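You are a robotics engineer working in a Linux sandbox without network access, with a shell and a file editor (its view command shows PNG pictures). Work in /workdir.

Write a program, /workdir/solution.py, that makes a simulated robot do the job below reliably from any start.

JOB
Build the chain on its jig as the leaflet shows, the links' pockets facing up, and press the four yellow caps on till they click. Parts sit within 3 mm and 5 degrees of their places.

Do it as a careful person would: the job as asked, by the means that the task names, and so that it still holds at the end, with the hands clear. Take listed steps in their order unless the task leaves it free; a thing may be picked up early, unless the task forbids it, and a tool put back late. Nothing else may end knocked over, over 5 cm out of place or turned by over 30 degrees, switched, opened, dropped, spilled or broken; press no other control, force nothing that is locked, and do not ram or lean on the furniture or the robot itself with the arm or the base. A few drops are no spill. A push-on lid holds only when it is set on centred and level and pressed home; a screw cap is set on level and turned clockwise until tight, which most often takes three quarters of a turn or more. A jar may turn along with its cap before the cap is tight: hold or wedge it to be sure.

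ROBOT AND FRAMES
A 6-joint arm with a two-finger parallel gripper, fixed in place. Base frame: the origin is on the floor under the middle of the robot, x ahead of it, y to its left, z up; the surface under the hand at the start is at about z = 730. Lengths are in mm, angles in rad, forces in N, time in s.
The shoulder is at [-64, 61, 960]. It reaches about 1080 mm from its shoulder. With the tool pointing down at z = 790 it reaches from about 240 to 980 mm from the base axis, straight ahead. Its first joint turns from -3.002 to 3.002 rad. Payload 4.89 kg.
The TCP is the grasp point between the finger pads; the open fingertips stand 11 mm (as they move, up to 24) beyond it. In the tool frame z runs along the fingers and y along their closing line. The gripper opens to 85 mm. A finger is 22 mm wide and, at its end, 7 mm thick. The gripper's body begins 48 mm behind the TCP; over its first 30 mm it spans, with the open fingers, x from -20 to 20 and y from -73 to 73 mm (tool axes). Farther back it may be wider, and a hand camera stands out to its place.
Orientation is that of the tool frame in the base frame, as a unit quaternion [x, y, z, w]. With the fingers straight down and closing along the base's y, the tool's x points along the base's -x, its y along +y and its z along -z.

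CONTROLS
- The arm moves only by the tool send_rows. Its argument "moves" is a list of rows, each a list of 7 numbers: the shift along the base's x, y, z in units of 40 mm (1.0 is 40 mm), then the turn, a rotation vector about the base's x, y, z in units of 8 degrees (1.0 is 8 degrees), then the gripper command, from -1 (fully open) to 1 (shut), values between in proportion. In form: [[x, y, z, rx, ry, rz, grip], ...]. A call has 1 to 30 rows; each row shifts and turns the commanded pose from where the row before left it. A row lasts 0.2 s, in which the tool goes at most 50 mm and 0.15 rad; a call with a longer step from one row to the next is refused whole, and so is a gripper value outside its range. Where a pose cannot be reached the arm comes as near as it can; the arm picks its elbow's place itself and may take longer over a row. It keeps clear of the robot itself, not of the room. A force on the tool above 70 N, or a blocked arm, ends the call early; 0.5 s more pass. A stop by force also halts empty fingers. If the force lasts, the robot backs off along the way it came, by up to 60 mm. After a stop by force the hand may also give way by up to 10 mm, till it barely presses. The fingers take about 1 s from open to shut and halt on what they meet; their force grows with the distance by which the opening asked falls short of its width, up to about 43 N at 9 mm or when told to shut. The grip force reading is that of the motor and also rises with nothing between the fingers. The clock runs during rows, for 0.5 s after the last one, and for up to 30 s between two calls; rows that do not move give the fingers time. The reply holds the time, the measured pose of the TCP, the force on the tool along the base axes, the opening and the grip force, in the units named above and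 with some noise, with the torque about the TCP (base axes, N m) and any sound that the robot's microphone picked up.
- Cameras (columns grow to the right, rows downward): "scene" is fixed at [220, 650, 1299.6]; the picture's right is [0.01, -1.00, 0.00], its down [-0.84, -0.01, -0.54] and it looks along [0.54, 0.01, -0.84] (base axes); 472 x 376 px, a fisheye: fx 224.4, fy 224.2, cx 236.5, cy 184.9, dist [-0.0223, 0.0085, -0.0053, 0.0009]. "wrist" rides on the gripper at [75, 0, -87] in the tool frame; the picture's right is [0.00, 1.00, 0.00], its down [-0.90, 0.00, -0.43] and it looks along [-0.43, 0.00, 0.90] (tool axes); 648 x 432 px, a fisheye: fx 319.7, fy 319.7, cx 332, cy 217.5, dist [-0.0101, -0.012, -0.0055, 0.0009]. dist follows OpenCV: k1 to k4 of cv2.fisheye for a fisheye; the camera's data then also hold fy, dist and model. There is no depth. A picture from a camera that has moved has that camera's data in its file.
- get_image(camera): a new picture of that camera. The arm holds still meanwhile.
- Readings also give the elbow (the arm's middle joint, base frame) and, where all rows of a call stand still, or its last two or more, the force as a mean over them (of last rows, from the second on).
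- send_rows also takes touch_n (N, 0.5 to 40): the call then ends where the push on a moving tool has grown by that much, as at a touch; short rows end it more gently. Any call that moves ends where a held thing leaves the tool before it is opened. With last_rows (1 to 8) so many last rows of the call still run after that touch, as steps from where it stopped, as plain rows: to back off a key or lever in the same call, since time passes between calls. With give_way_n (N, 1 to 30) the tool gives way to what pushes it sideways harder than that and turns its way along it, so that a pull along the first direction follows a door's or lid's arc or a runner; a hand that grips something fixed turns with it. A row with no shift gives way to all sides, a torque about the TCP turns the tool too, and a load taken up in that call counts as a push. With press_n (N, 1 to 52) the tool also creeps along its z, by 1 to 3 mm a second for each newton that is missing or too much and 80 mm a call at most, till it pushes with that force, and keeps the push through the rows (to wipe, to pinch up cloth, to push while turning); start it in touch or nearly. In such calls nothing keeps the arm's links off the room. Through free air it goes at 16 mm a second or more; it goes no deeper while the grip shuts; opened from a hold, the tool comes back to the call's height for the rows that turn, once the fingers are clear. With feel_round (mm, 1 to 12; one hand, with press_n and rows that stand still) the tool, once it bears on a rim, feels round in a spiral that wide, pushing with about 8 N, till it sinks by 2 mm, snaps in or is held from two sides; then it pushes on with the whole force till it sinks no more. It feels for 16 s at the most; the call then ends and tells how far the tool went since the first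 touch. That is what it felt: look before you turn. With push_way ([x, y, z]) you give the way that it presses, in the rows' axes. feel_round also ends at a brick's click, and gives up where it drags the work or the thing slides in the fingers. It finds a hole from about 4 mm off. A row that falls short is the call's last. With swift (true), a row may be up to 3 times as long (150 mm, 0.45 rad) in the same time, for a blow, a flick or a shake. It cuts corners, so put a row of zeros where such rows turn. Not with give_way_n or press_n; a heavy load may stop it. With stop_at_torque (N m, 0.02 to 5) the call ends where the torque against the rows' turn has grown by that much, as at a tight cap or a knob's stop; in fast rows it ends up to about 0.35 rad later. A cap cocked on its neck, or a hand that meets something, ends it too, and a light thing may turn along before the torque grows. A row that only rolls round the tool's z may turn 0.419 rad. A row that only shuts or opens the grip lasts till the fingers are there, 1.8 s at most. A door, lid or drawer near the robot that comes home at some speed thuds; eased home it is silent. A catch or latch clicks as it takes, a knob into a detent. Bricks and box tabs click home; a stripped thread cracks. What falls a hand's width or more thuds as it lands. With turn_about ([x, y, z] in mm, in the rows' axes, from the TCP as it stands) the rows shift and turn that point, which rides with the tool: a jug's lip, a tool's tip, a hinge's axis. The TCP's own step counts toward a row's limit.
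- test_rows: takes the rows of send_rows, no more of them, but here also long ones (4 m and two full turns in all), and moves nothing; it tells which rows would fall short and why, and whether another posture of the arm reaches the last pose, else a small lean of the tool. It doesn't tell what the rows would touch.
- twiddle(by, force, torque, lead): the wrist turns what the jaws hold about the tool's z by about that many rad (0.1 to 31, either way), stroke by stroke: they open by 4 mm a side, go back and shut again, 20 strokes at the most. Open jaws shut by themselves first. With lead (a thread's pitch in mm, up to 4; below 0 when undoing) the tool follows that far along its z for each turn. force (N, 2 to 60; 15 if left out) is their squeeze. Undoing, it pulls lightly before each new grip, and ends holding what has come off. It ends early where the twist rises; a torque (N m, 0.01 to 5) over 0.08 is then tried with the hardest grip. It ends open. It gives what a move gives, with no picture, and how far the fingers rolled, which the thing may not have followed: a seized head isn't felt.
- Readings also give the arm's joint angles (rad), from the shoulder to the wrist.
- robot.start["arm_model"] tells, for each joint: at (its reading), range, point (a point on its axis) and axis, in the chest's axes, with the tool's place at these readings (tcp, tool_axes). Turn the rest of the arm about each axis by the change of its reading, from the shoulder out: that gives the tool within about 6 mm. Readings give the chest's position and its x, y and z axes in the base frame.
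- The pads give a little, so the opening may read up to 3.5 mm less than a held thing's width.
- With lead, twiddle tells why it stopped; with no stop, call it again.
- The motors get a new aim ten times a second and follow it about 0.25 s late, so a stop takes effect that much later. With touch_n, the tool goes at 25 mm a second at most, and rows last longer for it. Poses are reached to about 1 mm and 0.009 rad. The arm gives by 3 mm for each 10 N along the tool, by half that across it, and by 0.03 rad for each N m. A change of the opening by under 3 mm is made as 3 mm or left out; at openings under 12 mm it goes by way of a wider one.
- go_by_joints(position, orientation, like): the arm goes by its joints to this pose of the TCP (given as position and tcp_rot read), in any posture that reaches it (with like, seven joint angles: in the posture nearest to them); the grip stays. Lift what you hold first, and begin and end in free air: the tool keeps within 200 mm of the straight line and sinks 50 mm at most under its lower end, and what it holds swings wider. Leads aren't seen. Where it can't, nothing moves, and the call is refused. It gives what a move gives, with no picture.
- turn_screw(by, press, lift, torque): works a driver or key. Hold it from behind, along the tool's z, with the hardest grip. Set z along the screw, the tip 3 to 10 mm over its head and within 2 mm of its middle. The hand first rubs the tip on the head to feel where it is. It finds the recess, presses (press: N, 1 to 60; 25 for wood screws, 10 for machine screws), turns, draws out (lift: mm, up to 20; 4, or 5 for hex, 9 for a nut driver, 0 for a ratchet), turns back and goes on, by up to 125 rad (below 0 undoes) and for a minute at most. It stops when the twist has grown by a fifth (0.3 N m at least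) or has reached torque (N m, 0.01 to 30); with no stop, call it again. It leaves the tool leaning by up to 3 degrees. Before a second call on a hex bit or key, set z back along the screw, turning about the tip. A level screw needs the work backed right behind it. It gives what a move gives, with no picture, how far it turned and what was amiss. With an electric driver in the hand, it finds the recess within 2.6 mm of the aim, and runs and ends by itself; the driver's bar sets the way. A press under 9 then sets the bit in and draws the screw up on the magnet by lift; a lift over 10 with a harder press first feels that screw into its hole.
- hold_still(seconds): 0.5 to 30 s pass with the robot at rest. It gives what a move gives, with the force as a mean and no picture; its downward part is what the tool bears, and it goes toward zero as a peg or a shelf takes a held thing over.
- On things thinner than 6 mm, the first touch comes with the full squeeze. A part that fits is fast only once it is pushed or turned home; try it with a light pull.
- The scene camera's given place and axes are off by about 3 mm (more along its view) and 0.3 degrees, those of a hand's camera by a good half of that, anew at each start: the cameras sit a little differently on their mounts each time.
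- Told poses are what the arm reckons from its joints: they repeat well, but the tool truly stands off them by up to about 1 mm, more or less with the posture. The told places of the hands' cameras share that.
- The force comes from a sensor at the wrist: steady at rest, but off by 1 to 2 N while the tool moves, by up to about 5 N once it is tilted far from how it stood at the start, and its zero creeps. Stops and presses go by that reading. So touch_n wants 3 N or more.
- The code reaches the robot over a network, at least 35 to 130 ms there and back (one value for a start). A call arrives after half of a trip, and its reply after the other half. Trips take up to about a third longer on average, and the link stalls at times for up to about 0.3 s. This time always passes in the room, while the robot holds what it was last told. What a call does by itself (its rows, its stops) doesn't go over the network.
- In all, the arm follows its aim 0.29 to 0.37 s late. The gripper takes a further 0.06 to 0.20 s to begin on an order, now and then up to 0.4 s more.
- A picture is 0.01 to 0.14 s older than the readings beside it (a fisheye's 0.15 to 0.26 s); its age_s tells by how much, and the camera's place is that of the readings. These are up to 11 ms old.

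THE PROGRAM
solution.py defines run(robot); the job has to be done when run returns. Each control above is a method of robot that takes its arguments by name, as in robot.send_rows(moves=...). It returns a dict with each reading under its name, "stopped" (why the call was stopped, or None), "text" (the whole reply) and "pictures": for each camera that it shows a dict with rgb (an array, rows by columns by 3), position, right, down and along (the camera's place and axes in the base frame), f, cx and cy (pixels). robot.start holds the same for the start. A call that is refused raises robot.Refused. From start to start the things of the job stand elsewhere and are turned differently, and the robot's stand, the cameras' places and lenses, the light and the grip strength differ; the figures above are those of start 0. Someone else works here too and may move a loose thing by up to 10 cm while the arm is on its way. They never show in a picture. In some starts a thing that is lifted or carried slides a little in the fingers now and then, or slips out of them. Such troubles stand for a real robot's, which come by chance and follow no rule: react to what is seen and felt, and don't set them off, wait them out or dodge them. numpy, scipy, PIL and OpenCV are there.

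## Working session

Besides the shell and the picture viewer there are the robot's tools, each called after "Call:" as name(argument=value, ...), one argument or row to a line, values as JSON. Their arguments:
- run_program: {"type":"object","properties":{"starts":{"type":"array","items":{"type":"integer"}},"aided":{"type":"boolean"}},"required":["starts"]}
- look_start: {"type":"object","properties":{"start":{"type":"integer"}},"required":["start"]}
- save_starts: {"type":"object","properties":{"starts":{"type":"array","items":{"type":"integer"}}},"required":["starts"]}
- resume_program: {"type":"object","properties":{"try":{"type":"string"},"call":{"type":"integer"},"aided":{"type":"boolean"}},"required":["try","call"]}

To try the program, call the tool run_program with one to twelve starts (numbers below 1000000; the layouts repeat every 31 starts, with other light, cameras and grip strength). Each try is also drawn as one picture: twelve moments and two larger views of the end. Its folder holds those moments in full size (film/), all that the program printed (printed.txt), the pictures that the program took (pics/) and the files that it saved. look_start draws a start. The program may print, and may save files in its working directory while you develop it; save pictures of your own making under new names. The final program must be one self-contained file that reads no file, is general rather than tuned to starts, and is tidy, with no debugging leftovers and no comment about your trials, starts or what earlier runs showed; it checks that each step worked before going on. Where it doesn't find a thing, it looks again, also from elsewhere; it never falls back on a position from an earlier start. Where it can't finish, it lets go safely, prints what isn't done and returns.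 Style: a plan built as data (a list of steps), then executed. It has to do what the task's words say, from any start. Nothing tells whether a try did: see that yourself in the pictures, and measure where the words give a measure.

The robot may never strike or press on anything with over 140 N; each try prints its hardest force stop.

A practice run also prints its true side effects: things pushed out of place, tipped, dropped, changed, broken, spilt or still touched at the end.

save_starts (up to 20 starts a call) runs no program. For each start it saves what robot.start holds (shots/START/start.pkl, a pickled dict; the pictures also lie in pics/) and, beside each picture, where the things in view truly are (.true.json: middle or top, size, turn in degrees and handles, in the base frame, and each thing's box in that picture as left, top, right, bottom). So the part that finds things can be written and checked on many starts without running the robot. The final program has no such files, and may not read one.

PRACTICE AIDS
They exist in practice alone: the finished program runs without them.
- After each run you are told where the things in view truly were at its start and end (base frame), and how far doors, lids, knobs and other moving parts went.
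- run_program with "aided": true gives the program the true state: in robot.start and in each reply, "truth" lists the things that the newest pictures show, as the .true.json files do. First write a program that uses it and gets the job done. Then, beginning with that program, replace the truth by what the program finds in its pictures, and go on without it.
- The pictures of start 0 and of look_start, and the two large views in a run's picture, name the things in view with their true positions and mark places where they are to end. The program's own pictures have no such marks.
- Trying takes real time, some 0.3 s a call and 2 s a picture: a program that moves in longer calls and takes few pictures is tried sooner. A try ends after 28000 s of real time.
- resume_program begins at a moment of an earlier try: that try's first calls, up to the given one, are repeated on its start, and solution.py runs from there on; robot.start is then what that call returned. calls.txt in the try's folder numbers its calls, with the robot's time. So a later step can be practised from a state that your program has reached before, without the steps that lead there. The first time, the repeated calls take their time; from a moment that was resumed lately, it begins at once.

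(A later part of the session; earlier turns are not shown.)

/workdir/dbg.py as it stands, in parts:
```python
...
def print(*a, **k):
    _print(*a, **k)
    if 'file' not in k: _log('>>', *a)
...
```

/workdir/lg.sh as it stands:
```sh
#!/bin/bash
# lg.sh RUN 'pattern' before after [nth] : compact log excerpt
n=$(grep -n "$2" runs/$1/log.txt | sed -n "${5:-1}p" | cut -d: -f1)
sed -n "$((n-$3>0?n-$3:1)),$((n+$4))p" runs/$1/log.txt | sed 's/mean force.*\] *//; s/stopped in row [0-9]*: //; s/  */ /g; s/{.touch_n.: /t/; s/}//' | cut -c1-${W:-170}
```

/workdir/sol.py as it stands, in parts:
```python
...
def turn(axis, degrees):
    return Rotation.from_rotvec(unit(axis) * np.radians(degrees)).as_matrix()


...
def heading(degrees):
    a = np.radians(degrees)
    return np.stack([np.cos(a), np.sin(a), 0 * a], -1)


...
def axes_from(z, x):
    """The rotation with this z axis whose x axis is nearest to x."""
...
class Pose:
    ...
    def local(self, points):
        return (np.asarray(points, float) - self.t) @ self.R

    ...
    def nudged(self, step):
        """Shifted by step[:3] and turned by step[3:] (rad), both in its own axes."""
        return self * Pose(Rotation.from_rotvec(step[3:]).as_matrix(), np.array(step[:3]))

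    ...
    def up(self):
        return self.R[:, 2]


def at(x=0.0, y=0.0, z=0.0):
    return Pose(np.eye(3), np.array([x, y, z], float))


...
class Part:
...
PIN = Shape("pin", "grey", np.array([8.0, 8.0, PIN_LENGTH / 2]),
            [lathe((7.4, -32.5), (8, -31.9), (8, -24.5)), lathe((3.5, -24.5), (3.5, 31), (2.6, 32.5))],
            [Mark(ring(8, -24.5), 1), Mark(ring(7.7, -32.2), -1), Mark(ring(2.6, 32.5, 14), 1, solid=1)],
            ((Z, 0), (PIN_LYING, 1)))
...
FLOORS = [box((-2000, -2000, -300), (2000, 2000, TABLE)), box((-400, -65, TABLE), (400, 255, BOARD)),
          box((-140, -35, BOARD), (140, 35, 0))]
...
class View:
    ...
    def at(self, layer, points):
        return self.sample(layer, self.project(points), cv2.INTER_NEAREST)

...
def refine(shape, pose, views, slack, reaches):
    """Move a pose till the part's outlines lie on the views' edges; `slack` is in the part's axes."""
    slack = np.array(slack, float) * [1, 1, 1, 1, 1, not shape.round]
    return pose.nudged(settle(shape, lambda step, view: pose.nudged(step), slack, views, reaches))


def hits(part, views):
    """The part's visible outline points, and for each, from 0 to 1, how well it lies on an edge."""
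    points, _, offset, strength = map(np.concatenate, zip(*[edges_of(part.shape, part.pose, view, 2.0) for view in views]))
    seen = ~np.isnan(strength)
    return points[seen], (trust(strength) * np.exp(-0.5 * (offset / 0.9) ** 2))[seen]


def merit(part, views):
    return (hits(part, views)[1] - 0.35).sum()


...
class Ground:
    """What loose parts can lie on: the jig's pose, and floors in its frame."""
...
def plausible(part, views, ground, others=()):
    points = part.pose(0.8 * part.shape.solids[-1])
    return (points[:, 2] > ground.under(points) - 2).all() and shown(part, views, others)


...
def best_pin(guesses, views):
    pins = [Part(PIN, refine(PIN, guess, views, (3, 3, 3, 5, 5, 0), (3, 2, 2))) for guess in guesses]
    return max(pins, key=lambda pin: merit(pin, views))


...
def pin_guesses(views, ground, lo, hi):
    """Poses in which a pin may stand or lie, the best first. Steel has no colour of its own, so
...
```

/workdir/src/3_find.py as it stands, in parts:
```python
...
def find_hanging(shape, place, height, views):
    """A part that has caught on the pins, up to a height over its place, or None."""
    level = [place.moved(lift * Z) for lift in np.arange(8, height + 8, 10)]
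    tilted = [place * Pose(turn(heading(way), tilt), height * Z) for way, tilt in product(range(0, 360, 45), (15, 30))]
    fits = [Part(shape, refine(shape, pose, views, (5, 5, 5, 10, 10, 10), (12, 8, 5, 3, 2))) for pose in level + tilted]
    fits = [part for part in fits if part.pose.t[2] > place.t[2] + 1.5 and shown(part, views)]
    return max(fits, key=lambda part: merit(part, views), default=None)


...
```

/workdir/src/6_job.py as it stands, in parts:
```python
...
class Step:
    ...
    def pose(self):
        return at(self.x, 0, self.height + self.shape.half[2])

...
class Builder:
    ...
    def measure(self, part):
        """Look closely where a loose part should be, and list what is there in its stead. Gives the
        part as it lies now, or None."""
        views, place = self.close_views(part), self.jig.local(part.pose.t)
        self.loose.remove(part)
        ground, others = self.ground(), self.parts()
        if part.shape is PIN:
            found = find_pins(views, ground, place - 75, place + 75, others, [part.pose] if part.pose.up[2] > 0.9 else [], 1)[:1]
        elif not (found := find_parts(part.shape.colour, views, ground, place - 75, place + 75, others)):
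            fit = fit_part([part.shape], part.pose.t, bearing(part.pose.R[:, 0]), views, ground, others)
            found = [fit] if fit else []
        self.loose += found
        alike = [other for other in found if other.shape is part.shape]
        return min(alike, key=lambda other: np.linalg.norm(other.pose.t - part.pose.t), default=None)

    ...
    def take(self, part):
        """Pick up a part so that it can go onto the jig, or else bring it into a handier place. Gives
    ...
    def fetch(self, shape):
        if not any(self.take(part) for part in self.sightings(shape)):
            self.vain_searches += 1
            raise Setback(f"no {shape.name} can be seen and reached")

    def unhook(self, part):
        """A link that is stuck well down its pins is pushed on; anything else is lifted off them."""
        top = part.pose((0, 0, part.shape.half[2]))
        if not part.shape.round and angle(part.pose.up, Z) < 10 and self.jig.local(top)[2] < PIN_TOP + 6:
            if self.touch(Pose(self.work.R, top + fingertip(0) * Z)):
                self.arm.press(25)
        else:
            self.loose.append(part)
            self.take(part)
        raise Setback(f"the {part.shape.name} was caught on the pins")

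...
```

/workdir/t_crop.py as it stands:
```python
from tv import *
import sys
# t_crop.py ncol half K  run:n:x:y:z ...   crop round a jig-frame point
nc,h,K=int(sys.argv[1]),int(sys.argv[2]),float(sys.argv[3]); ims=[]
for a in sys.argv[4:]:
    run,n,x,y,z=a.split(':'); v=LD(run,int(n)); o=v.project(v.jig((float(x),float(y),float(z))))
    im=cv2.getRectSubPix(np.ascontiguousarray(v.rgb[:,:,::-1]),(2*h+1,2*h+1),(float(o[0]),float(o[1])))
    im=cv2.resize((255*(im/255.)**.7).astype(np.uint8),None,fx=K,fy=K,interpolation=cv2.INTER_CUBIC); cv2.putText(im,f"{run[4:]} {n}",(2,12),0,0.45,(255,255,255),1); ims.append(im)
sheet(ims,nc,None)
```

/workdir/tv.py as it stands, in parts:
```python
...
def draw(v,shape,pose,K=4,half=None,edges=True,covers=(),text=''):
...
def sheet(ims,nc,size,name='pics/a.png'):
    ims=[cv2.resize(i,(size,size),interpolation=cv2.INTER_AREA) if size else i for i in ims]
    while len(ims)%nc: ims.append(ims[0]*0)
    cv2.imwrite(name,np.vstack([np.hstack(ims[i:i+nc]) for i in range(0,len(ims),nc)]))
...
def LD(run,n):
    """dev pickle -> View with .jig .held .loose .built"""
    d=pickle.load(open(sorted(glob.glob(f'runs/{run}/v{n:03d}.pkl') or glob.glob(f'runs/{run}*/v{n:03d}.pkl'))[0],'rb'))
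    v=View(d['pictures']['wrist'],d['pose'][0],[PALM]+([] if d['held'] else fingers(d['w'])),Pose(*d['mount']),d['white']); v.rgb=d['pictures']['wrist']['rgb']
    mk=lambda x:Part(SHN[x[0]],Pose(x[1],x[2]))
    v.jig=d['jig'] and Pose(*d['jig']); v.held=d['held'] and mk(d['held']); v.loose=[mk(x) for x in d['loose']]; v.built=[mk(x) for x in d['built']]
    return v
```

```bash
cd /workdir && python3 - <<'EOF'
import re
p='src/3_find.py'; s=open(p).read()
old=s[s.index("    tilted = [place * Pose(turn(heading(way), tilt), height * Z)"):s.index("    fits = [Part(shape, refine(shape, pose, views, (5, 5, 5, 10, 10, 10), (12, 8, 5, 3, 2))) for pose in level + tilted]")]
new='''    tilted = [place * Pose(turn(heading(way), tilt), np.array([x, 0, height - shape.half[2]])) * at(z=shape.half[2])
              for way, tilt, x in product(range(0, 360, 45), (12, 24, 36), (0, -4, 4))]
'''
s=s.replace(old,new); open(p,'w').write(s)
EOF
./build.sh dbg.py && python3 t_hang.py
```

```text
016_start24 60 roller onto pin 4 (array([101.3,   5. ,  60. ]), 43, np.float64(0.82)) 2.0
    grasp (array([100.2,  16.9,  72.8]), array([ 0.06, -0.68, -0.73]), False)
016_start5 52 lower blue link onto pins 3 and 4 (array([64.8,  9.1, 61.9]), 24, np.float64(0.87)) 3.0
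    grasp (array([65.1, 15.9, 77.6]), array([-0.02, -0.4 , -0.92]), False)
016_start6 118 red link onto pins 2 and 3 (array([-0.7, -0.8, 35. ]), 4, np.float64(0.73)) 2.8
    grasp (array([31.2, -1.7, 57.8]), array([-0.  ,  0.04, -1.  ]), True)
016_start6 121 red link onto pins 2 and 3 (array([-0.8, -0.7, 35.5]), 3, np.float64(0.73)) 2.9
    grasp (array([-1.6, -1.2, 52.6]), array([ 0.05,  0.03, -1.  ]), False)
016_start15 74 red link onto pins 2 and 3 None 2.8
016_start15 95 cap onto pin 1 (array([-102.6,    0.2,   56.8]), 2, np.float64(0.93)) 1.6
    grasp (array([-102.6,   -0.6,   75.7]), array([-0.  ,  0.04, -1.  ]), False)
016_start15 113 cap onto pin 4 None 1.4
016_start20 77 roller onto pin 1 None 1.8
016_start20 92 roller onto pin 1 None 1.8
016_start20 107 roller onto pin 1 None 1.8
016_start22 65 red link onto pins 2 and 3 None 2.8
016_start22 93 roller onto pin 1 None 1.8
016_start22 108 roller onto pin 1 None 1.8
016_start22 123 roller onto pin 1 None 1.8
016_start24 43 lower blue link onto pins 3 and 4 None 2.7
016_start24 75 roller onto pin 4 (array([101.4,   5.2,  59.7]), 43, np.float64(0.84)) 1.8
    grasp (array([100.3,  17.1,  72.4]), array([ 0.06, -0.68, -0.73]), False)
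016_start24 90 roller onto pin 4 (array([101.5,   5.3,  59.4]), 43, np.float64(0.86)) 1.8
    grasp (array([100.6,  17.2,  72.2]), array([ 0.05, -0.68, -0.73]), False)
016_start24 105 roller onto pin 4 (array([101.5,   5.2,  59.7]), 43, np.float64(0.83)) 1.8
    grasp (array([100.6,  17.1,  72.4]), array([ 0.05, -0.68, -0.73]), False)
016_start5 35 lower blue link onto pins 1 and 2 None 2.8
016_start6 92 roller onto pin 1 None 1.8
016_start6 102 roller onto pin 4 None 1.8
016_start6 131 red link onto pins 2 and 3 None 2.7
016_start6 165 roller onto pin 1 None 1.8
016_start6 180 roller onto pin 1 None 1.8
016_start6 195 roller onto pin 1 None 1.8
```

```bash
cd /workdir && python3 - <<'EOF'
p='src/6_job.py'; s=open(p).read()
s=s.replace('''        self.loose.remove(part)
        arm.held = Part(part.shape, Pose(grasp.held.pose.R, centre))''','''        self.loose = [other for other in self.loose if other is not part]
        arm.held = Part(part.shape, Pose(grasp.held.pose.R, centre))''')
s=s.replace('''            self.loose.append(part)
            self.take(part)
''','''            self.take(part)
''')
open(p,'w').write(s)
EOF
cp -r src src_v4; ./build.sh dbg.py x_inject.py
```

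```text
(no output)
```

Call:
run_program(
  starts=[5,6,20,22,24,23],
)

```text
start 5: the program ran to its end; ended at 1982 s after 960 calls; force stops 0; side effects: none; picture: runs/017_start5/film.png
truly, at the start (base frame, mm): chain pin middle [445.0, 629.0, 775.0], turned -45.0 degrees; chain pin middle [406.0, 668.0, 775.0], turned -45.0 degrees; chain pin middle [728.0, 346.0, 775.0], turned -45.0 degrees; chain pin middle [767.0, 307.0, 775.0], turned -45.0 degrees; blue link middle [538.0, 776.0, 750.0], turned 43.0 degrees; blue link middle [882.0, 402.0, 750.0], turned 100.0 degrees; blue link middle [787.0, 565.0, 750.0], turned -1.0 degrees; blue link middle [809.0, 427.0, 750.0], turned -45.0 degrees; red link middle [436.0, 825.0, 750.0], turned 126.0 degrees; bronze roller middle [374.0, 747.0, 750.0], turned -179.0 degrees; bronze roller middle [844.0, 253.0, 750.0], turned -116.0 degrees; pin cap middle [566.0, 660.0, 749.0], turned -157.0 degrees; pin cap middle [685.0, 672.0, 749.0], turned 55.0 degrees
truly, at the end (base frame, mm): blue link middle [557.0, 553.0, 806.0], turned -135.0 degrees; blue link middle [653.0, 457.0, 806.0], turned 45.0 degrees; blue link middle [557.0, 553.0, 774.0], turned -135.0 degrees; blue link middle [653.0, 457.0, 774.0], turned 45.0 degrees; red link middle [605.0, 505.0, 790.0], turned 45.0 degrees; bronze roller middle [677.0, 433.0, 790.0], turned -30.0 degrees; bronze roller middle [533.0, 578.0, 790.0], turned -161.0 degrees; pin cap middle [628.0, 481.0, 822.0], turned 145.0 degrees; pin cap middle [677.0, 433.0, 821.0], turned 29.0 degrees; pin cap middle [532.0, 577.0, 821.0], turned 52.0 degrees; pin cap middle [580.0, 529.0, 821.0], turned -30.0 degrees; chain jig middle [604.0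, 505.0, 754.0], turned -45.0 degrees; chain kit board middle [671.0, 572.0, 740.0], turned -45.0 degrees; leaflet middle [869.0, 753.0, 863.0], turned -44.0 degrees
pin 1 into its socket: injected drop
lower blue link onto pins 1 and 2: the blue link slipped out of the fingers
roller onto pin 1: injected drop
upper blue link onto pins 3 and 4: injected drop
upper blue link onto pins 3 and 4: no blue link can be seen and reached
cap onto pin 1: injected drop
cap onto pin 4: injected drop
cap onto pin 4: the cap slipped out of the fingers
cap onto pin 4: the cap can't be made out in the fingers

start 6: the program ran to its end; ended at 1096 s after 586 calls; force stops 0; side effects: none; picture: runs/017_start6/film.png
truly, at the start (base frame, mm): chain pin middle [374.0, 629.0, 775.0], turned -45.0 degrees; chain pin middle [335.0, 668.0, 775.0], turned -45.0 degrees; chain pin middle [657.0, 346.0, 775.0], turned -45.0 degrees; chain pin middle [696.0, 307.0, 775.0], turned -45.0 degrees; blue link middle [492.0, 830.0, 750.0], turned -118.0 degrees; blue link middle [863.0, 291.0, 750.0], turned -48.0 degrees; blue link middle [501.0, 712.0, 750.0], turned -145.0 degrees; blue link middle [748.0, 567.0, 750.0], turned -153.0 degrees; red link middle [324.0, 816.0, 750.0], turned -25.0 degrees; bronze roller middle [299.0, 620.0, 738.0], turned -44.0 degrees; bronze roller middle [465.0, 433.0, 738.0], turned 5.0 degrees; pin cap middle [798.0, 349.0, 749.0], turned 70.0 degrees; pin cap middle [867.0, 398.0, 749.0], turned 36.0 degrees; pin cap middle [496.0, 624.0, 749.0], turned -29.0 degrees; pin cap middle [647.0, 486.0, 749.0], turned -59.0 degrees; chain jig middle [533.0, 505.0, 754.0], turned -45.0 degrees
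truly, at the end (base frame, mm): blue link middle [485.0, 554.0, 806.0], turned -135.0 degrees; blue link middle [582.0, 457.0, 806.0], turned -135.0 degrees; blue link middle [485.0, 554.0, 774.0], turned 45.0 degrees; blue link middle [581.0, 458.0, 774.0], turned 45.0 degrees; red link middle [534.0, 506.0, 790.0], turned -135.0 degrees; bronze roller middle [605.0, 434.0, 790.0], turned -135.0 degrees; bronze roller middle [461.0, 578.0, 790.0], turned -70.0 degrees; pin cap middle [509.0, 530.0, 821.0], turned -99.0 degrees; pin cap middle [606.0, 433.0, 821.0], turned -24.0 degrees; pin cap middle [461.0, 578.0, 821.0], turned -107.0 degrees; pin cap middle [558.0, 481.0, 821.0], turned -126.0 degrees; chain jig middle [533.0, 505.0, 754.0], turned -45.0 degrees; chain kit board middle [600.0, 572.0, 740.0], turned -45.0 degrees; leaflet middle [787.0, 759.0, 863.0], turned -45.0 degrees
pin 1 into its socket: injected drop
pin 3 into its socket: injected drop
lower blue link onto pins 3 and 4: injected drop
upper blue link onto pins 3 and 4: injected drop
cap onto pin 2: injected drop

start 20: the program ran to its end; ended at 1526 s after 836 calls; force stops 0; side effects: none; picture: runs/017_start20/film.png
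truly, at the start (base frame, mm): chain pin middle [233.0, 699.0, 775.0], turned -45.0 degrees; chain pin middle [194.0, 738.0, 775.0], turned -45.0 degrees; chain pin middle [515.0, 416.0, 775.0], turned -45.0 degrees; chain pin middle [554.0, 378.0, 775.0], turned -45.0 degrees; blue link middle [264.0, 830.0, 750.0], turned -45.0 degrees; blue link middle [660.0, 410.0, 750.0], turned 56.0 degrees; blue link middle [286.0, 752.0, 750.0], turned 150.0 degrees; blue link middle [621.0, 639.0, 750.0], turned 14.0 degrees; red link middle [169.0, 896.0, 750.0], turned -44.0 degrees; bronze roller middle [82.0, 727.0, 738.0], turned 152.0 degrees; bronze roller middle [427.0, 369.0, 738.0], turned 30.0 degrees; pin cap middle [697.0, 543.0, 749.0], turned -122.0 degrees; pin cap middle [768.0, 458.0, 749.0], turned -67.0 degrees; pin cap middle [497.0, 579.0, 749.0], turned 50.0 degrees; chain jig middle [392.0, 576.0, 754.0], turned -45.0 degrees
truly, at the end (base frame, mm): blue link middle [440.0, 528.0, 806.0], turned -135.0 degrees; blue link middle [344.0, 625.0, 806.0], turned -135.0 degrees; blue link middle [344.0, 625.0, 774.0], turned -135.0 degrees; blue link middle [440.0, 528.0, 774.0], turned -135.0 degrees; red link middle [392.0, 577.0, 790.0], turned 45.0 degrees; bronze roller middle [464.0, 504.0, 790.0], turned -149.0 degrees; bronze roller middle [320.0, 649.0, 790.0], turned -127.0 degrees; pin cap middle [464.0, 504.0, 821.0], turned -150.0 degrees; pin cap middle [416.0, 552.0, 821.0], turned 38.0 degrees; pin cap middle [368.0, 600.0, 821.0], turned 24.0 degrees; pin cap middle [320.0, 649.0, 821.0], turned 150.0 degrees; chain jig middle [392.0, 576.0, 754.0], turned -45.0 degrees; chain kit board middle [459.0, 643.0, 740.0], turned -45.0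 degrees; leaflet middle [653.0, 831.0, 863.0], turned -46.0 degrees
lower blue link onto pins 1 and 2: the fingers missed the blue link
lower blue link onto pins 3 and 4: injected drop
roller onto pin 1: the roller slipped out of the fingers
roller onto pin 1: injected drop
upper blue link onto pins 1 and 2: injected drop
cap onto pin 1: injected drop
cap onto pin 3: injected drop

start 22: the program ran to its end; ended at 1285 s after 663 calls; force stops 0; side effects: none; picture: runs/017_start22/film.png
truly, at the start (base frame, mm): chain pin middle [303.0, 629.0, 775.0], turned -45.0 degrees; chain pin middle [264.0, 668.0, 775.0], turned -45.0 degrees; chain pin middle [586.0, 346.0, 775.0], turned -45.0 degrees; blue link middle [335.0, 759.0, 750.0], turned -45.0 degrees; blue link middle [858.0, 313.0, 746.0], turned -59.0 degrees; blue link middle [563.0, 535.0, 750.0], turned -131.0 degrees; blue link middle [651.0, 439.0, 750.0], turned 73.0 degrees; red link middle [334.0, 832.0, 750.0], turned -42.0 degrees; bronze roller middle [194.0, 791.0, 750.0], turned -147.0 degrees; bronze roller middle [705.0, 264.0, 750.0], turned -12.0 degrees; pin cap middle [708.0, 372.0, 749.0], turned -61.0 degrees; pin cap middle [809.0, 368.0, 749.0], turned -7.0 degrees; pin cap middle [641.0, 622.0, 749.0], turned 159.0 degrees; pin cap middle [712.0, 521.0, 749.0], turned -144.0 degrees; chain jig middle [462.0, 505.0, 754.0], turned -45.0 degrees; chain kit board middle [530.0, 572.0, 740.0], turned -45.0 degrees
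truly, at the end (base frame, mm): blue link middle [414.0, 554.0, 806.0], turned -135.0 degrees; blue link middle [511.0, 458.0, 806.0], turned -135.0 degrees; blue link middle [414.0, 554.0, 774.0], turned -135.0 degrees; blue link middle [511.0, 457.0, 774.0], turned 45.0 degrees; red link middle [463.0, 506.0, 790.0], turned -135.0 degrees; bronze roller middle [535.0, 433.0, 790.0], turned 92.0 degrees; bronze roller middle [390.0, 578.0, 790.0], turned 2.0 degrees; pin cap middle [487.0, 482.0, 821.0], turned -120.0 degrees; pin cap middle [535.0, 433.0, 821.0], turned -66.0 degrees; pin cap middle [439.0, 530.0, 821.0], turned -126.0 degrees; pin cap middle [390.0, 578.0, 821.0], turned 142.0 degrees; chain jig middle [462.0, 505.0, 754.0], turned -45.0 degrees; chain kit board middle [530.0, 572.0, 740.0], turned -45.0 degrees; leaflet middle [717.0, 759.0, 863.0], turned -45.0 degrees
pin 1 into its socket: injected drop
pin 3 into its socket: injected drop
pin 4 into its socket: injected drop
roller onto pin 1: the fingers missed the roller
red link onto pins 2 and 3: injected drop
cap onto pin 1: injected drop

start 24: the program ran to its end; ended at 2963 s after 1272 calls; force stops 0; side effects: none; picture: runs/017_start24/film.png
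truly, at the start (base frame, mm): chain pin middle [268.0, 664.0, 775.0], turned -45.0 degrees; chain pin middle [229.0, 703.0, 775.0], turned -45.0 degrees; chain pin middle [551.0, 381.0, 775.0], turned -45.0 degrees; chain pin middle [590.0, 342.0, 775.0], turned -45.0 degrees; blue link middle [300.0, 795.0, 750.0], turned -45.0 degrees; blue link middle [827.0, 416.0, 750.0], turned -105.0 degrees; blue link middle [455.0, 800.0, 750.0], turned -143.0 degrees; blue link middle [665.0, 556.0, 750.0], turned -66.0 degrees; red link middle [307.0, 881.0, 750.0], turned -59.0 degrees; bronze roller middle [282.0, 705.0, 750.0], turned -141.0 degrees; bronze roller middle [400.0, 451.0, 738.0], turned -104.0 degrees; pin cap middle [663.0, 450.0, 749.0], turned 20.0 degrees; pin cap middle [789.0, 286.0, 737.0], turned 142.0 degrees; pin cap middle [554.0, 712.0, 749.0], turned 158.0 degrees; pin cap middle [535.0, 629.0, 749.0], turned -44.0 degrees
truly, at the end (base frame, mm): blue link middle [379.0, 589.0, 806.0], turned -135.0 degrees; blue link middle [476.0, 493.0, 806.0], turned -135.0 degrees; blue link middle [475.0, 493.0, 774.0], turned 45.0 degrees; blue link middle [379.0, 588.0, 774.0], turned -135.0 degrees; red link middle [428.0, 541.0, 790.0], turned -135.0 degrees; bronze roller middle [499.0, 469.0, 790.0], turned 129.0 degrees; bronze roller middle [355.0, 612.0, 790.0], turned 166.0 degrees; pin cap middle [451.0, 517.0, 821.0], turned -55.0 degrees; pin cap middle [499.0, 469.0, 821.0], turned -84.0 degrees; pin cap middle [403.0, 565.0, 821.0], turned 67.0 degrees; pin cap middle [355.0, 612.0, 821.0], turned -134.0 degrees; chain jig middle [427.0, 540.0, 754.0], turned -45.0 degrees; chain kit board middle [494.0, 607.0, 740.0], turned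 -45.0 degrees; leaflet middle [681.0, 795.0, 863.0], turned -45.0 degrees
pin 1 into its socket: injected drop
pin 1 into its socket: the pin does not go into its place
pin 1 into its socket: the pin does not go into its place
pin 1 into its socket: the pin does not go into its place
pin 1 into its socket: the pin does not go into its place
pin 1 into its socket: the pin slipped out of the fingers
pin 1 into its socket: the pin does not go into its place
pin 1 into its socket: the pin does not go into its place
pin 1 into its socket: the pin does not go into its place
pin 1 into its socket: the pin does not go into its place
pin 1 into its socket: the pin does not go into its place
pin 1 into its socket: the pin does not go into its place
pin 1 into its socket: the pin does not go into its place
pin 2 into its socket: the pin slipped out of the fingers
pin 2 into its socket: injected drop
pin 3 into its socket: injected drop
pin 4 into its socket: injected drop
lower blue link onto pins 3 and 4: injected drop
upper blue link onto pins 1 and 2: the blue link slipped out of the fingers

start 23: the program ran to its end; ended at 1125 s after 588 calls; force stops 0; side effects: none; picture: runs/017_start23/film.png
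truly, at the start (base frame, mm): chain pin middle [303.0, 558.0, 775.0], turned -45.0 degrees; chain pin middle [264.0, 597.0, 775.0], turned -45.0 degrees; chain pin middle [586.0, 275.0, 775.0], turned -45.0 degrees; chain pin middle [625.0, 236.0, 775.0], turned -45.0 degrees; blue link middle [335.0, 689.0, 750.0], turned -45.0 degrees; blue link middle [793.0, 385.0, 750.0], turned -99.0 degrees; blue link middle [429.0, 716.0, 750.0], turned -141.0 degrees; blue link middle [678.0, 496.0, 750.0], turned 171.0 degrees; red link middle [288.0, 795.0, 750.0], turned -73.0 degrees; bronze roller middle [320.0, 455.0, 738.0], turned 178.0 degrees; bronze roller middle [663.0, 297.0, 750.0], turned -127.0 degrees; pin cap middle [870.0, 299.0, 749.0], turned -59.0 degrees; pin cap middle [822.0, 265.0, 749.0], turned -175.0 degrees; pin cap middle [542.0, 467.0, 749.0], turned 0.0 degrees; pin cap middle [480.0, 660.0, 749.0], turned -66.0 degrees; chain jig middle [462.0, 434.0, 754.0], turned -45.0 degrees
truly, at the end (base frame, mm): blue link middle [415.0, 482.0, 806.0], turned -134.0 degrees; blue link middle [511.0, 386.0, 806.0], turned -135.0 degrees; blue link middle [511.0, 387.0, 774.0], turned 45.0 degrees; blue link middle [414.0, 482.0, 774.0], turned 46.0 degrees; red link middle [463.0, 434.0, 790.0], turned -135.0 degrees; bronze roller middle [390.0, 506.0, 790.0], turned 89.0 degrees; bronze roller middle [535.0, 363.0, 790.0], turned 174.0 degrees; pin cap middle [487.0, 410.0, 821.0], turned -116.0 degrees; pin cap middle [439.0, 459.0, 821.0], turned 122.0 degrees; pin cap middle [535.0, 362.0, 821.0], turned -112.0 degrees; pin cap middle [390.0, 506.0, 821.0], turned -156.0 degrees; chain jig middle [462.0, 434.0, 754.0], turned -45.0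 degrees; chain kit board middle [530.0, 502.0, 740.0], turned -45.0 degrees; leaflet middle [719.0, 688.0, 863.0], turned -45.0 degrees
pin 2 into its socket: injected drop
pin 4 into its socket: the pin slipped out of the fingers
pin 4 into its socket: injected drop
roller onto pin 4: injected drop
cap onto pin 1: injected drop
cap onto pin 3: injected drop
cap onto pin 3: the hand met something on its way down
```

```bash
cd /workdir; W=150 ./lg.sh 017_start24 'does not go into' 125 2 1 | cut -c1-120
```

```text
cwd /workdir/runs/017_start24
 c1 t1 n2 d[0. 0. 0.] -> [ 524. 181.1 1076.8] w85.2 F[-0.1, -0.2, 0.0] 
drops at [np.int64(3), np.int64(5), np.int64(2), np.int64(0), np.int64(1)]
 c2 t2 n2 d[0. 0. 3.2] -> [ 524.1 181.4 1079.9] w85.2 F[0.6, 0.1, 0.1] 
 c3 t4 n4 d[94.7 37. 0.1] -> [ 619. 218.1 1079.9] w85.2 F[0.4, -0.3, 0.0] 
 c4 pic v001
 c5 t8 n10 d[-184.3 250.5 0.1] -> [ 434.2 469. 1079.9] w85.2 F[0.3, 0.0, 0.0] 
 c6 pic v002
 c7 t10 n5 d[ 29.6 109.6 -79.6] -> [ -0. 54.6 234. ] w85.2 F[0.9, 0.7, 0.4] 
 c8 pic v003
 c9 t15 n14 d[ -59.3 -17.9 -144. ] -> [-29.6 -0.1 90.3] w85.2 F[0.4, 0.0, 0.6] 
 c10 pic v004
 c11 t19 n14 d[49.3 7.6 -0.3] -> [ 0. 40.2 90.4] w85.2 F[0.3, 0.2, -0.5] 
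 c12 pic v005
 c13 t22 n13 d[ 21.4 -77.8 -0.4] -> [70.1 -0.3 89.9] w85.2 F[0.4, 0.8, 0.6] 
 c14 pic v006
 c15 t24 n4 d[-63.7 63.7 0.1] -> [-19.4 0. 89.9] w85.2 F[0.5, 0.0, -0.1] 
 c16 pic v007
 = find_the_jig [427.4 540.3 766. ] yaw -45.14 mount [0.2 1.4 1.9] white [np.float32(2.0), np.float32(-0.0)]
 work_on ===== pin 1 into its socket real 31
 c17 t29 n20 d[-123.7 232.7 144.5] -> [-272.6 74.2 234.7] w85.2 F[0.3, -0.4, 0.7] 
 c18 pic v008
 c19 t31 n8 d[ 192.3 -167.5 -0.3] -> [-18.4 93.2 234.8] w85.2 F[0.1, 0.0, 0.5] 
 c20 pic v009
 c21 t34 n8 d[ 182.9 -185. -0.4] -> [242.2 92.3 234.2] w85.2 F[-0.2, 0.1, 0.8] 
 c22 pic v010
 = survey 15 blue link[383.7 201.7 -20.3]T170 blue link[-164.3 203.8 -16. ]T0 blue link[157. 179.3 -16. ]T0 blue link[-2
 measure pin[-200.2 -25.6 8.5]T0
 c23 t53 n13 d[-331.1 252.1 -113.7] -> [-170.4 35.6 120.1] w85.2 F[0.5, 0.2, 0.3] 
 c24 pic v011
 c25 t55 n5 d[-129.9 -3.8 0.4] -> [-259.2 -59.9 120.6] w85.2 F[1.0, 0.1, 0.4] 
 c26 pic v012
 = measure True pin[-200.2 -25.3 8.5]T0
 pick pitch 0 roll -28 open 21 tool [-200.2 -25.3 36.4] held [-0. 0. 27.9] pitch 0.0 roll -0.0 rest None
 c27 t58 n3 d[ 66.1 -17.4 -32.6] -> [-200.6 -25. 88.1] w85.2 F[0.1, -0.2, 0.8] 
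 c28 t59 n2 d[0. 0. 0.] -> [-200.6 -25. 88.1] w20.4 F[0.1, -0.1, 0.8] 
 c29 t61 n1 d[ 0.1 -0.5 -16.6] t8 -> [-200. -25.2 71.3] w20.4 F[0.7, -0.1, 0.3] 
 c30 t63 n1 d[ -0.2 0.1 -34.8] t6 -> [-200.5 -25.7 36.9] w20.4 F[-0.2, -0.3, 1.0] 
 c31 t65 n2 d[0. 0. 0.] -> [-200.4 -25.6 36.8] w6.8 F[0.5, -0.1, 1.1] 
 = pick [ 0. -0. 28.4] pitch 0.0 roll -0.0
 c32 t70 n23 d[140.8 1.2 101.1] -> [-102.4 75.8 137.9] w6.8 F[0.1, 0.2, -0.1] 
 c33 pic v013
 = inspect sup 0.69 [-0.1 0.1 28.2] pitch -0.2 roll 0.0 
 c34 t72 n3 d[-47.9 -47.9 -0.2] -> [-102.6 7.1 137.6] w6.8 F[0.3, 0.7, -0.5] 
 DROP pin[-102.6 7.2 109.4]T0
 c35 t74 n2 d[0. 0. 0.] -> [-102.6 7.1 137.7] w26.8 F[0.7, 0.6, 0.0] 
 c36 t75 n2 d[0. 0. 0.] -> [-102.6 7.1 137.7] w0.0 F[0.6, 0.4, 0.0] 
>> pin 1 into its socket: injected drop
 c37 t76 n2 d[0. 0. 0.] -> [-102.6 7.1 137.7] w0.0 F[0.7, 0.4, -0.2] 
 c38 t79 n2 d[0. 0. 0.] -> [-102.6 7.1 137.7] w85.2 F[0.5, 0.4, -0.1] 
 c39 t80 n3 d[50.6 34.3 -1.2] -> [-91. 67.7 136.2] w85.2 F[0.4, -0.3, -0.3] 
 c40 pic v014
 c41 t82 n5 d[ -79. -103.9 0.3] -> [-72.8 -61.8 136.8] w85.2 F[0.2, 0.9, 0.3] 
 c42 pic v015
 = in_place False pin-102 n2 off [0. 0.8 0. ] sup 0.05 tint 0.00
 c43 t83 n2 d[0. 0. 0.] -> [-72.8 -61.6 136.6] w85.2 F[0.4, 0.7, 0.1] 
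 c44 t87 n14 d[102.1 -1.1 -21.6] -> [ 0.1 10.5 114.6] w85.2 F[-0.1, 0.0, 0.4] 
 c45 pic v016
 c46 t89 n9 d[-154. 211.2 119.8] -> [-258.7 49.9 235. ] w85.2 F[1.1, -0.2, 0.8] 
 c47 pic v017
 c48 t92 n8 d[ 184.1 -184.3 -0.6] -> [ 2.2 50.8 234.4] w85.2 F[-0.4, -0.5, 1.1] 
 c49 pic v018
 c50 t94 n8 d[ 182.8 -184.3 -0. ] -> [261.8 50.1 234. ] w85.2 F[0.4, 0.9, 1.0] 
 c51 pic v019
 = survey 15 blue link[371.2 196.1 -15.9]T1 blue link[-164.2 204.1 -16. ]T0 blue link[-270.3 89.8 -16. ]T0 blue link[157
 work_on ===== pin 1 into its socket real 222
 measure pin[-103.7 -25.1 3.9]T89
 c52 t127 n10 d[-247. 183.3 -118.1] -> [-43. 4.6 116.1] w85.2 F[0.1, 0.2, -0.3] 
 c53 pic v020
 c54 t129 n5 d[-104.1 76.9 -0.2] -> [-170.7 -14.8 116.4] w85.2 F[0.1, 0.7, -0.2] 
 c55 pic v021
 = measure False pin[-103.7 -25.1 3.9]T89
 c56 t145 n6 d[ 22.6 123.7 118. ] -> [-242.8 88.4 233.5] w85.2 F[0.4, 0.1, 0.8] 
 c57 pic v022
 c58 t147 n8 d[ 186.8 -178.8 0.9] -> [ 16.4 95.5 234.9] w85.2 F[0.5, 0.2, 0.7] 
 c59 pic v023
 c60 t150 n8 d[ 182.4 -184.4 -0.5] -> [275.6 94.6 234.4] w85.2 F[0.3, 0.5, 1.2] 
 c61 pic v024
 = survey 14 blue link[374.3 197.6 -15.1]T5 blue link[-164.4 203.9 -16. ]T0 blue link[-270.4 89.4 -16. ]T0 blue link[156
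 measure pin[200.5 -25.2 8.5]T0
 c62 t182 n5 d[ -73.1 -51.7 -113.9] -> [260.3 6.3 120.1] w85.2 F[0.8, 0.1, 0.3] 
 c63 pic v025
 c64 t183 n5 d[-106.6 73.6 0.4] -> [133. -17.4 120.7] w85.2 F[0.3, -0.1, 0.4] 
 c65 pic v026
 = measure True pin[200.1 -24.5 8.5]T0
 pick pitch 0 roll 25 open 21 tool [200.1 -24.5 36.4] held [-0. 0. 27.9] pitch -0.0 roll 0.0 rest None
 c66 t186 n8 d[ 42.3 -52.6 -32.7] -> [199.6 -24.3 88.1] w85.2 F[-0.1, 0.3, 0.7] 
 c67 t188 n2 d[0. 0. 0.] -> [199.5 -24.3 88.1] w20.8 F[-0.4, 0.2, 0.5] 
 c68 t189 n1 d[ 0.2 -0.6 -16.6] t8 -> [200.3 -24.3 71. ] w20.8 F[0.0, 0.4, 0.7] 
 c69 t192 n1 d[ -0.3 -0. -34.5] t6 -> [200.1 -24.5 36.7] w20.8 F[0.1, 0.1, 0.9] 
 c70 t193 n2 d[0. 0. 0.] -> [200.1 -24.5 36.7] w6.8 F[0.3, 0.2, 0.8] 
 = pick [-0.1 -0. 28.2] pitch -0.0 roll 0.0
 c71 t197 n16 d[-142.6 284.4 101. ] -> [-103.2 74.7 137.7] w6.8 F[0.4, -0.6, -0.2] 
 c72 pic v027
 = inspect sup 0.68 [-0.2 0.1 27.5] pitch 0.2 roll 0.1 
 c73 t199 n3 d[-52.3 -53.6 -0.7] -> [-101.7 0.1 136.6] w6.8 F[0.1, 0.3, 0.8] 
 c74 t203 n2 d[ -0.5 0.1 -71.5] t6 -> [-102.3 0.5 71.9] w6.8 F[0.1, -0.2, 1.6] TOUCH
 c75 t205 n6 d[52.8 52.3 65.1] -> [-101.9 74.1 136.9] w6.8 F[0.0, 0.2, 0.1] 
 c76 pic v028
 = inspect sup 0.69 [-0.2 0.2 27.6] pitch 0.2 roll 0.1 
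 c77 t207 n3 d[-52.9 -52.2 0.2] -> [-102.1 -0.2 136.9] w6.8 F[0.3, -0.1, -0.3] 
 c78 t211 n2 d[ -0.1 -0. -71.8] t6 -> [-102.7 1. 71.8] w6.8 F[0.7, -0.4, 2.6] TOUCH
 c79 t213 n6 d[52.7 51.7 65.3] -> [-101.9 73.4 136.8] w6.8 F[0.4, 0.0, -0.5] 
 c80 pic v029
 = inspect sup 0.69 [-0.3 0.1 27.6] pitch 0.2 roll 0.1 
 c81 t214 n3 d[-52.4 -51.7 0.3] -> [-102.1 0.1 137. ] w6.8 F[0.6, -0.5, -0.9] 
 c82 t218 n2 d[ -0.3 -0.2 -71.8] t6 -> [-102.2 0.5 71.9] w6.8 F[0.1, 0.3, 1.7] TOUCH
>> pin 1 into its socket: the pin does not go into its place
 c83 t221 n8 d[100.1 68.5 65.2] -> [-80.1 119. 136.7] w6.8 F[0.4, 0.0, -0.5] 
 c84 t226 n3 d[ 0.5 0.6 -100.5] t4 -> [-80.3 119.7 37.1] w6.8 F[0.1, -0.5, 1.4] 
```

```bash
cd /workdir && python3 t_crop.py 4 80 2 017_start24:14:-102:-10:0 017_start24:15:-102:-10:0 017_start24:20:-102:-10:0 017_start24:21:-102:-10:0 017_start24:16:-102:-10:0 017_start24:17:-102:-10:0 017_start24:18:-102:-10:0 017_start24:28:-102:-10:0; grep -n 'measure\|>>\|survey' runs/017_start24/log.txt | head -90 | sed 's/blue link\[[^]]*\]T[0-9]* //g; s/red link\[[^]]*\]T[0-9]* //g; s/roller\[[^]]*\]T[0-9]* //g; s/cap\[[^]]*\]T[0-9]* //g; s/  */ /g' | cut -c1-170
```

```text
27: = survey 15 pin[-255.2 -25.9 8.5]T0 pin[-200.2 -25.6 8.5]T0 pin[255.8 -25.2 8.5]T0 pin[200.7 -25.3 8.5]T0
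28: measure pin[-200.2 -25.6 8.5]T0
33: = measure True pin[-200.2 -25.3 8.5]T0
48:>> pin 1 into its socket: injected drop
65: = survey 15 pin[-255.3 -25.7 8.5]T0 pin[200.4 -25.1 8.5]T0 pin[255.7 -25.1 8.5]T0 pin[-103.7 -25.1 3.9]T89
67: measure pin[-103.7 -25.1 3.9]T89
72: = measure False pin[-103.7 -25.1 3.9]T89
79: = survey 14 pin[-255.6 -25.7 8.5]T0 pin[200.5 -25.2 8.5]T0 pin[256. -25.1 8.5]T0
80: measure pin[200.5 -25.2 8.5]T0
85: = measure True pin[200.1 -24.5 8.5]T0
108:>> pin 1 into its socket: the pin does not go into its place
130: = survey 14 pin[-79.2 119.8 8.5]T0 pin[256. -25.2 8.5]T0 pin[-255.2 -25.6 8.5]T0
132: measure pin[-79.2 119.8 8.5]T0
137: = measure True pin[-79.9 119.8 8.5]T0
160:>> pin 1 into its socket: the pin does not go into its place
182: = survey 15 pin[-79.7 119.8 8.5]T0 pin[-255.7 -25.8 8.5]T0 pin[255.3 -25. 8.5]T0 pin[-101.9 -32.3 6. ]T95
184: measure pin[-101.9 -32.3 6. ]T95
189: = measure False pin[-101.9 -32.3 6. ]T95
196: = survey 14 pin[-79.7 119.5 8.5]T0 pin[-255.9 -26. 8.5]T0 pin[255.7 -25.5 8.5]T0
197: measure pin[-79.7 119.5 8.5]T0
202: = measure True pin[-80.1 119.5 8.5]T0
225:>> pin 1 into its socket: the pin does not go into its place
247: = survey 14 pin[-79.4 119.3 8.5]T0 pin[256. -25.1 8.5]T0 pin[-255. -25.8 8.5]T0
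249: measure pin[-79.4 119.3 8.5]T0
254: = measure True pin[-80. 119.4 8.5]T0
277:>> pin 1 into its socket: the pin does not go into its place
278: c213 t576 n30 d[99.9 68.7 65.2] -> [-79.2 118.3 136.3] w0.0 F[-0.4, 0.4, 0.7] heard: thud stopped in row 30: the held thing left the tool; the commanded pose is now 
279:>> pin 1 into its socket: the pin slipped out of the fingers
296: = survey 14 pin[-81.2 104.8 8.5]T0 pin[-255.7 -25.8 8.5]T0 pin[255.5 -25.2 8.5]T0
298: measure pin[-81.2 104.8 8.5]T0
303: = measure True pin[-81.6 104.8 8.5]T0
326:>> pin 1 into its socket: the pin does not go into its place
349: = survey 14 pin[-80. 119.8 8.5]T0 pin[-255.6 -25.9 8.5]T0 pin[255.2 -25.3 8.5]T0
351: measure pin[-80. 119.8 8.5]T0
356: = measure True pin[-80.3 120. 8.5]T0
381:>> pin 1 into its socket: the pin does not go into its place
404: = survey 15 pin[-80.3 119.8 8.5]T0 pin[-255.5 -25.8 8.5]T0 pin[255.5 -25.2 8.5]T0 pin[-102.9 -32.5 6. ]T95
406: measure pin[-102.9 -32.5 6. ]T95
411: = measure False pin[-102.9 -32.5 6. ]T95
418: = survey 15 pin[-80.1 119.8 8.5]T0 pin[-255.4 -26.1 8.5]T0 pin[255.9 -25.4 8.5]T0 pin[-215.2 -12.2 -16.6]T78
419: measure pin[-80.1 119.8 8.5]T0
424: = measure True pin[-80.6 120. 8.5]T0
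448:>> pin 1 into its socket: the pin does not go into its place
471: = survey 15 pin[-79.8 120.1 8.5]T0 pin[256.2 -25.1 8.5]T0 pin[-103.9 -32.5 3.7]T88 pin[-255. -25.6 8.5]T0
473: measure pin[-103.9 -32.5 3.7]T88
478: = measure False pin[-103.9 -32.5 3.7]T88
485: = survey 15 pin[-80. 120.3 8.5]T0 pin[-255.9 -25.9 8.5]T0 pin[255.5 -25.2 8.5]T0 pin[-100.7 -32.3 5. ]T89
486: measure pin[-100.7 -32.3 5. ]T89
491: = measure False pin[-100.7 -32.3 5. ]T89
492: measure pin[-80. 120.3 8.5]T0
497: = measure True pin[-80. 120.1 8.5]T0
520:>> pin 1 into its socket: the pin does not go into its place
543: = survey 14 pin[-79.8 120.1 8.5]T0 pin[-255.6 -25.5 8.5]T0 pin[255.3 -24.9 8.5]T0
545: measure pin[-79.8 120.1 8.5]T0
550: = measure True pin[-80.4 119.8 8.5]T0
573:>> pin 1 into its socket: the pin does not go into its place
595: = survey 15 pin[-79.1 119.7 8.5]T0 pin[256. -25.1 8.5]T0 pin[-254.9 -25.7 8.5]T0 pin[-101.3 -32.3 6. ]T95
597: measure pin[-101.3 -32.3 6. ]T95
602: = measure False pin[-101.3 -32.3 6. ]T95
609: = survey 14 pin[-79.1 119.6 8.5]T0 pin[-255.9 -25.7 8.5]T0 pin[255.8 -25.1 8.5]T0
610: measure pin[-79.1 119.6 8.5]T0
615: = measure True pin[-79.7 119.8 8.5]T0
638:>> pin 1 into its socket: the pin does not go into its place
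661: = survey 15 pin[-79.9 99.9 8.5]T0 pin[256. -25.1 8.5]T0 pin[-254.9 -25.4 8.5]T0 pin[-104. -32.8 4.3]T87
663: measure pin[-104. -32.8 4.3]T87
668: = measure False pin[-104. -32.8 4.3]T87
675: = survey 15 pin[-80.1 100.2 8.5]T0 pin[-255.8 -25.5 8.5]T0 pin[255.5 -24.9 8.5]T0 pin[-104.3 -32.1 4.8]T89
676: measure pin[-104.3 -32.1 4.8]T89
681: = measure False pin[-104.3 -32.1 4.8]T89
682: measure pin[-80.1 100.2 8.5]T0
687: = measure True pin[-80.4 100.3 8.5]T0
710:>> pin 1 into its socket: the pin does not go into its place
733: = survey 15 pin[-79.5 120.7 8.5]T0 pin[-255.6 -26. 8.5]T0 pin[255.7 -25.5 8.5]T0 pin[-104.2 -32.9 4.1]T88
735: measure pin[-104.2 -32.9 4.1]T88
740: = measure True pin[-103.7 -31.9 2.4]T91
757: measure pin[-79.5 120.7 8.5]T0
762: = measure True pin[-80.1 120.7 8.5]T0
789: measure pin[-160.9 120.1 10.1]T0
794: = measure True pin[-162.8 119.5 8.5]T0
802: c615 t1707 n19 d[ 59.8 -122.4 101.1] -> [-161.8 119.2 137.7] w0.0 F[-0.7, 1.3, 0.6] stopped in row 5: the held thing left the tool; the commanded pose is now the mea
803:>> pin 2 into its socket: the pin slipped out of the fingers
821: = survey 14 pin[-162.6 119.3 8.5]T0 pin[256. -25.1 8.5]T0 pin[-254.9 -25.8 8.5]T0
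823: measure pin[-162.6 119.3 8.5]T0
828: = measure True pin[-163.5 119.2 8.5]T0
843:>> pin 2 into its socket: injected drop
861: = survey 14 pin[-255.7 -25.6 8.5]T0 pin[255.6 -25.3 8.5]T0 pin[-33.7 89.2 -18. ]T95
863: measure pin[255.6 -25.3 8.5]T0
868: = measure True pin[255.3 -24.7 8.5]T0
894: measure pin[-255.7 -25.6 8.5]T0
899: = measure True pin[-255.3 -25.3 8.5]T0
```

View /workdir/pics/a.png

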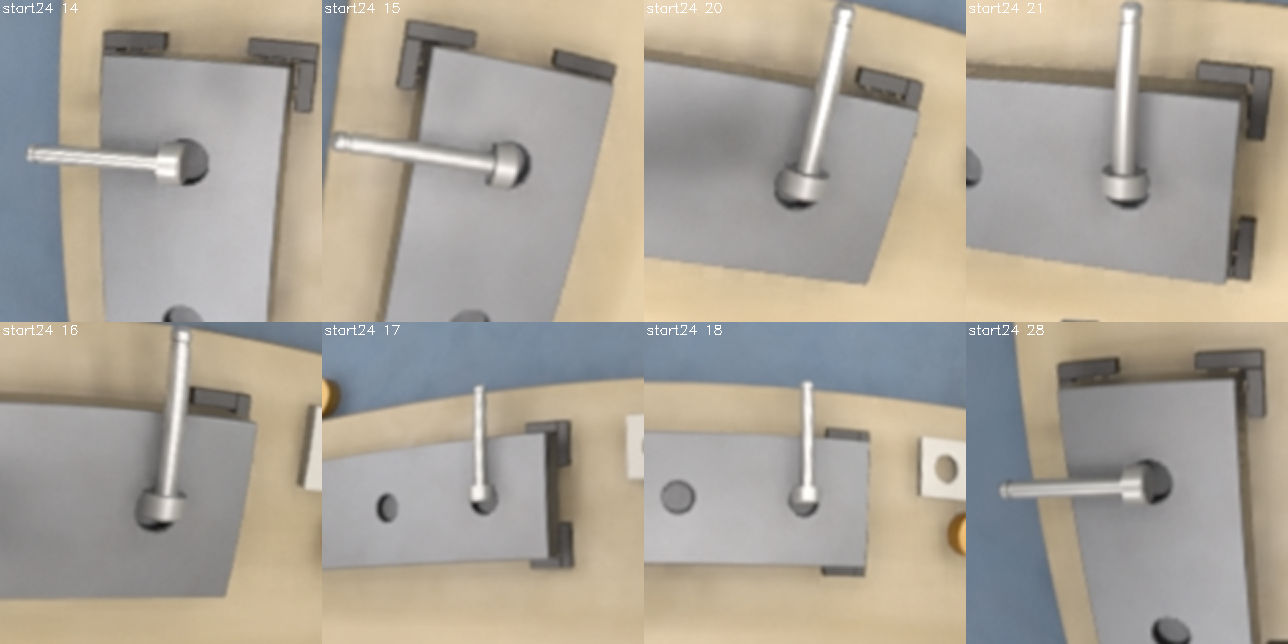

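```bash
cd /workdir && cat > t_p2.py <<'EOF'
from tv import *
import time
np.set_printoptions(precision=1,suppress=True)
vs=[LD('017_start24',n) for n in (20,21)]; j=vs[0].jig; g=Ground(j,FLOORS); place=np.array([-103.7,-25.1,3.9])
ims=[]
def rep(tag,p):
    pts,f=hits(p,vs); head=np.hypot(pts[:,0],pts[:,1])>5
    print(tag,j.local(p.pose.t),p.pose.up@j.R*10,'merit %.1f head %.2f shaft %.2f'%(merit(p,vs),f[head].mean(),f[~head].mean()),plausible(p,vs,g))
for k,guess in enumerate(islice(pin_guesses(vs,g,place-75,place+75),5)):
    rep('guess',Part(PIN,guess))
    pin=best_pin([guess],vs); pose=guess
    starts = product((0, -4, 4), (0, -3, 3), (0, -6, 6), (0, 180))
    pin = best_pin([pose.nudged([x, y, z, np.radians(end), 0, 0]) for x, y, z, end in starts], vs)
    starts = product((0, -2, 2), (0, -3, 3), (0, -4, 4), (0, -4, 4))
    pin = best_pin([pin.pose.nudged([x, 0, z, *np.radians([swing, tilt, 0])]) for x, z, swing, tilt in starts], vs)
    rep('   fit',pin)
    if k<2: ims+=[draw(v,PIN,pin.pose,K=3,half=70) for v in vs]
p=best_pin([j*Pose(axes_from(turn(X,t)@-Y,Z),np.array([-103.7,y,z])) for t in (-4,0,4) for y in (-35,-32,-29) for z in (2,4,6)],vs); rep('true',p)
ims+=[draw(v,PIN,p.pose,K=3,half=70) for v in vs]
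sheet(ims,3,None)
EOF
python3 t_p2.py
```

```text
guess [-103.9  -29.5   -5.2] [ -0.1 -10.   -0.1] merit 30.1 head 0.50 shaft 0.54 False
   fit [-100.6  -29.    -5. ] [  0.1 -10.   -0.1] merit 38.0 head 0.54 shaft 0.59 False
guess [-144.7  -10.7  -15.8] [-0.1 10.  -0.2] merit 12.7 head 0.34 shaft 0.47 False
   fit [-144.8  -10.8  -16.4] [ 0.  10.   0.3] merit 17.7 head 0.41 shaft 0.48 False
guess [-136.1  -11.7    0.1] [-0.1 10.  -0.3] merit 11.5 head 0.35 shaft 0.45 False
   fit [-136.2   -7.4    0.1] [-0.1 10.  -0.1] merit 16.4 head 0.42 shaft 0.47 False
guess [-136.2   -1.3    0.1] [-0.1 10.  -0.1] merit 10.8 head 0.30 shaft 0.47 False
   fit [-136.2   -7.4    0.1] [-0.1 10.  -0.1] merit 16.7 head 0.43 shaft 0.47 False
guess [-57.9 -37.1  -6. ] [-10.    0.1  -0.6] merit 10.5 head 0.08 shaft 0.56 False
   fit [-69.4 -37.5  -4.2] [10.  -0.1  0.6] merit 27.3 head 0.37 shaft 0.59 False
true [-102.8  -32.3    2.8] [  0.1 -10.   -0.1] merit 34.2 head 0.72 shaft 0.46 True
```

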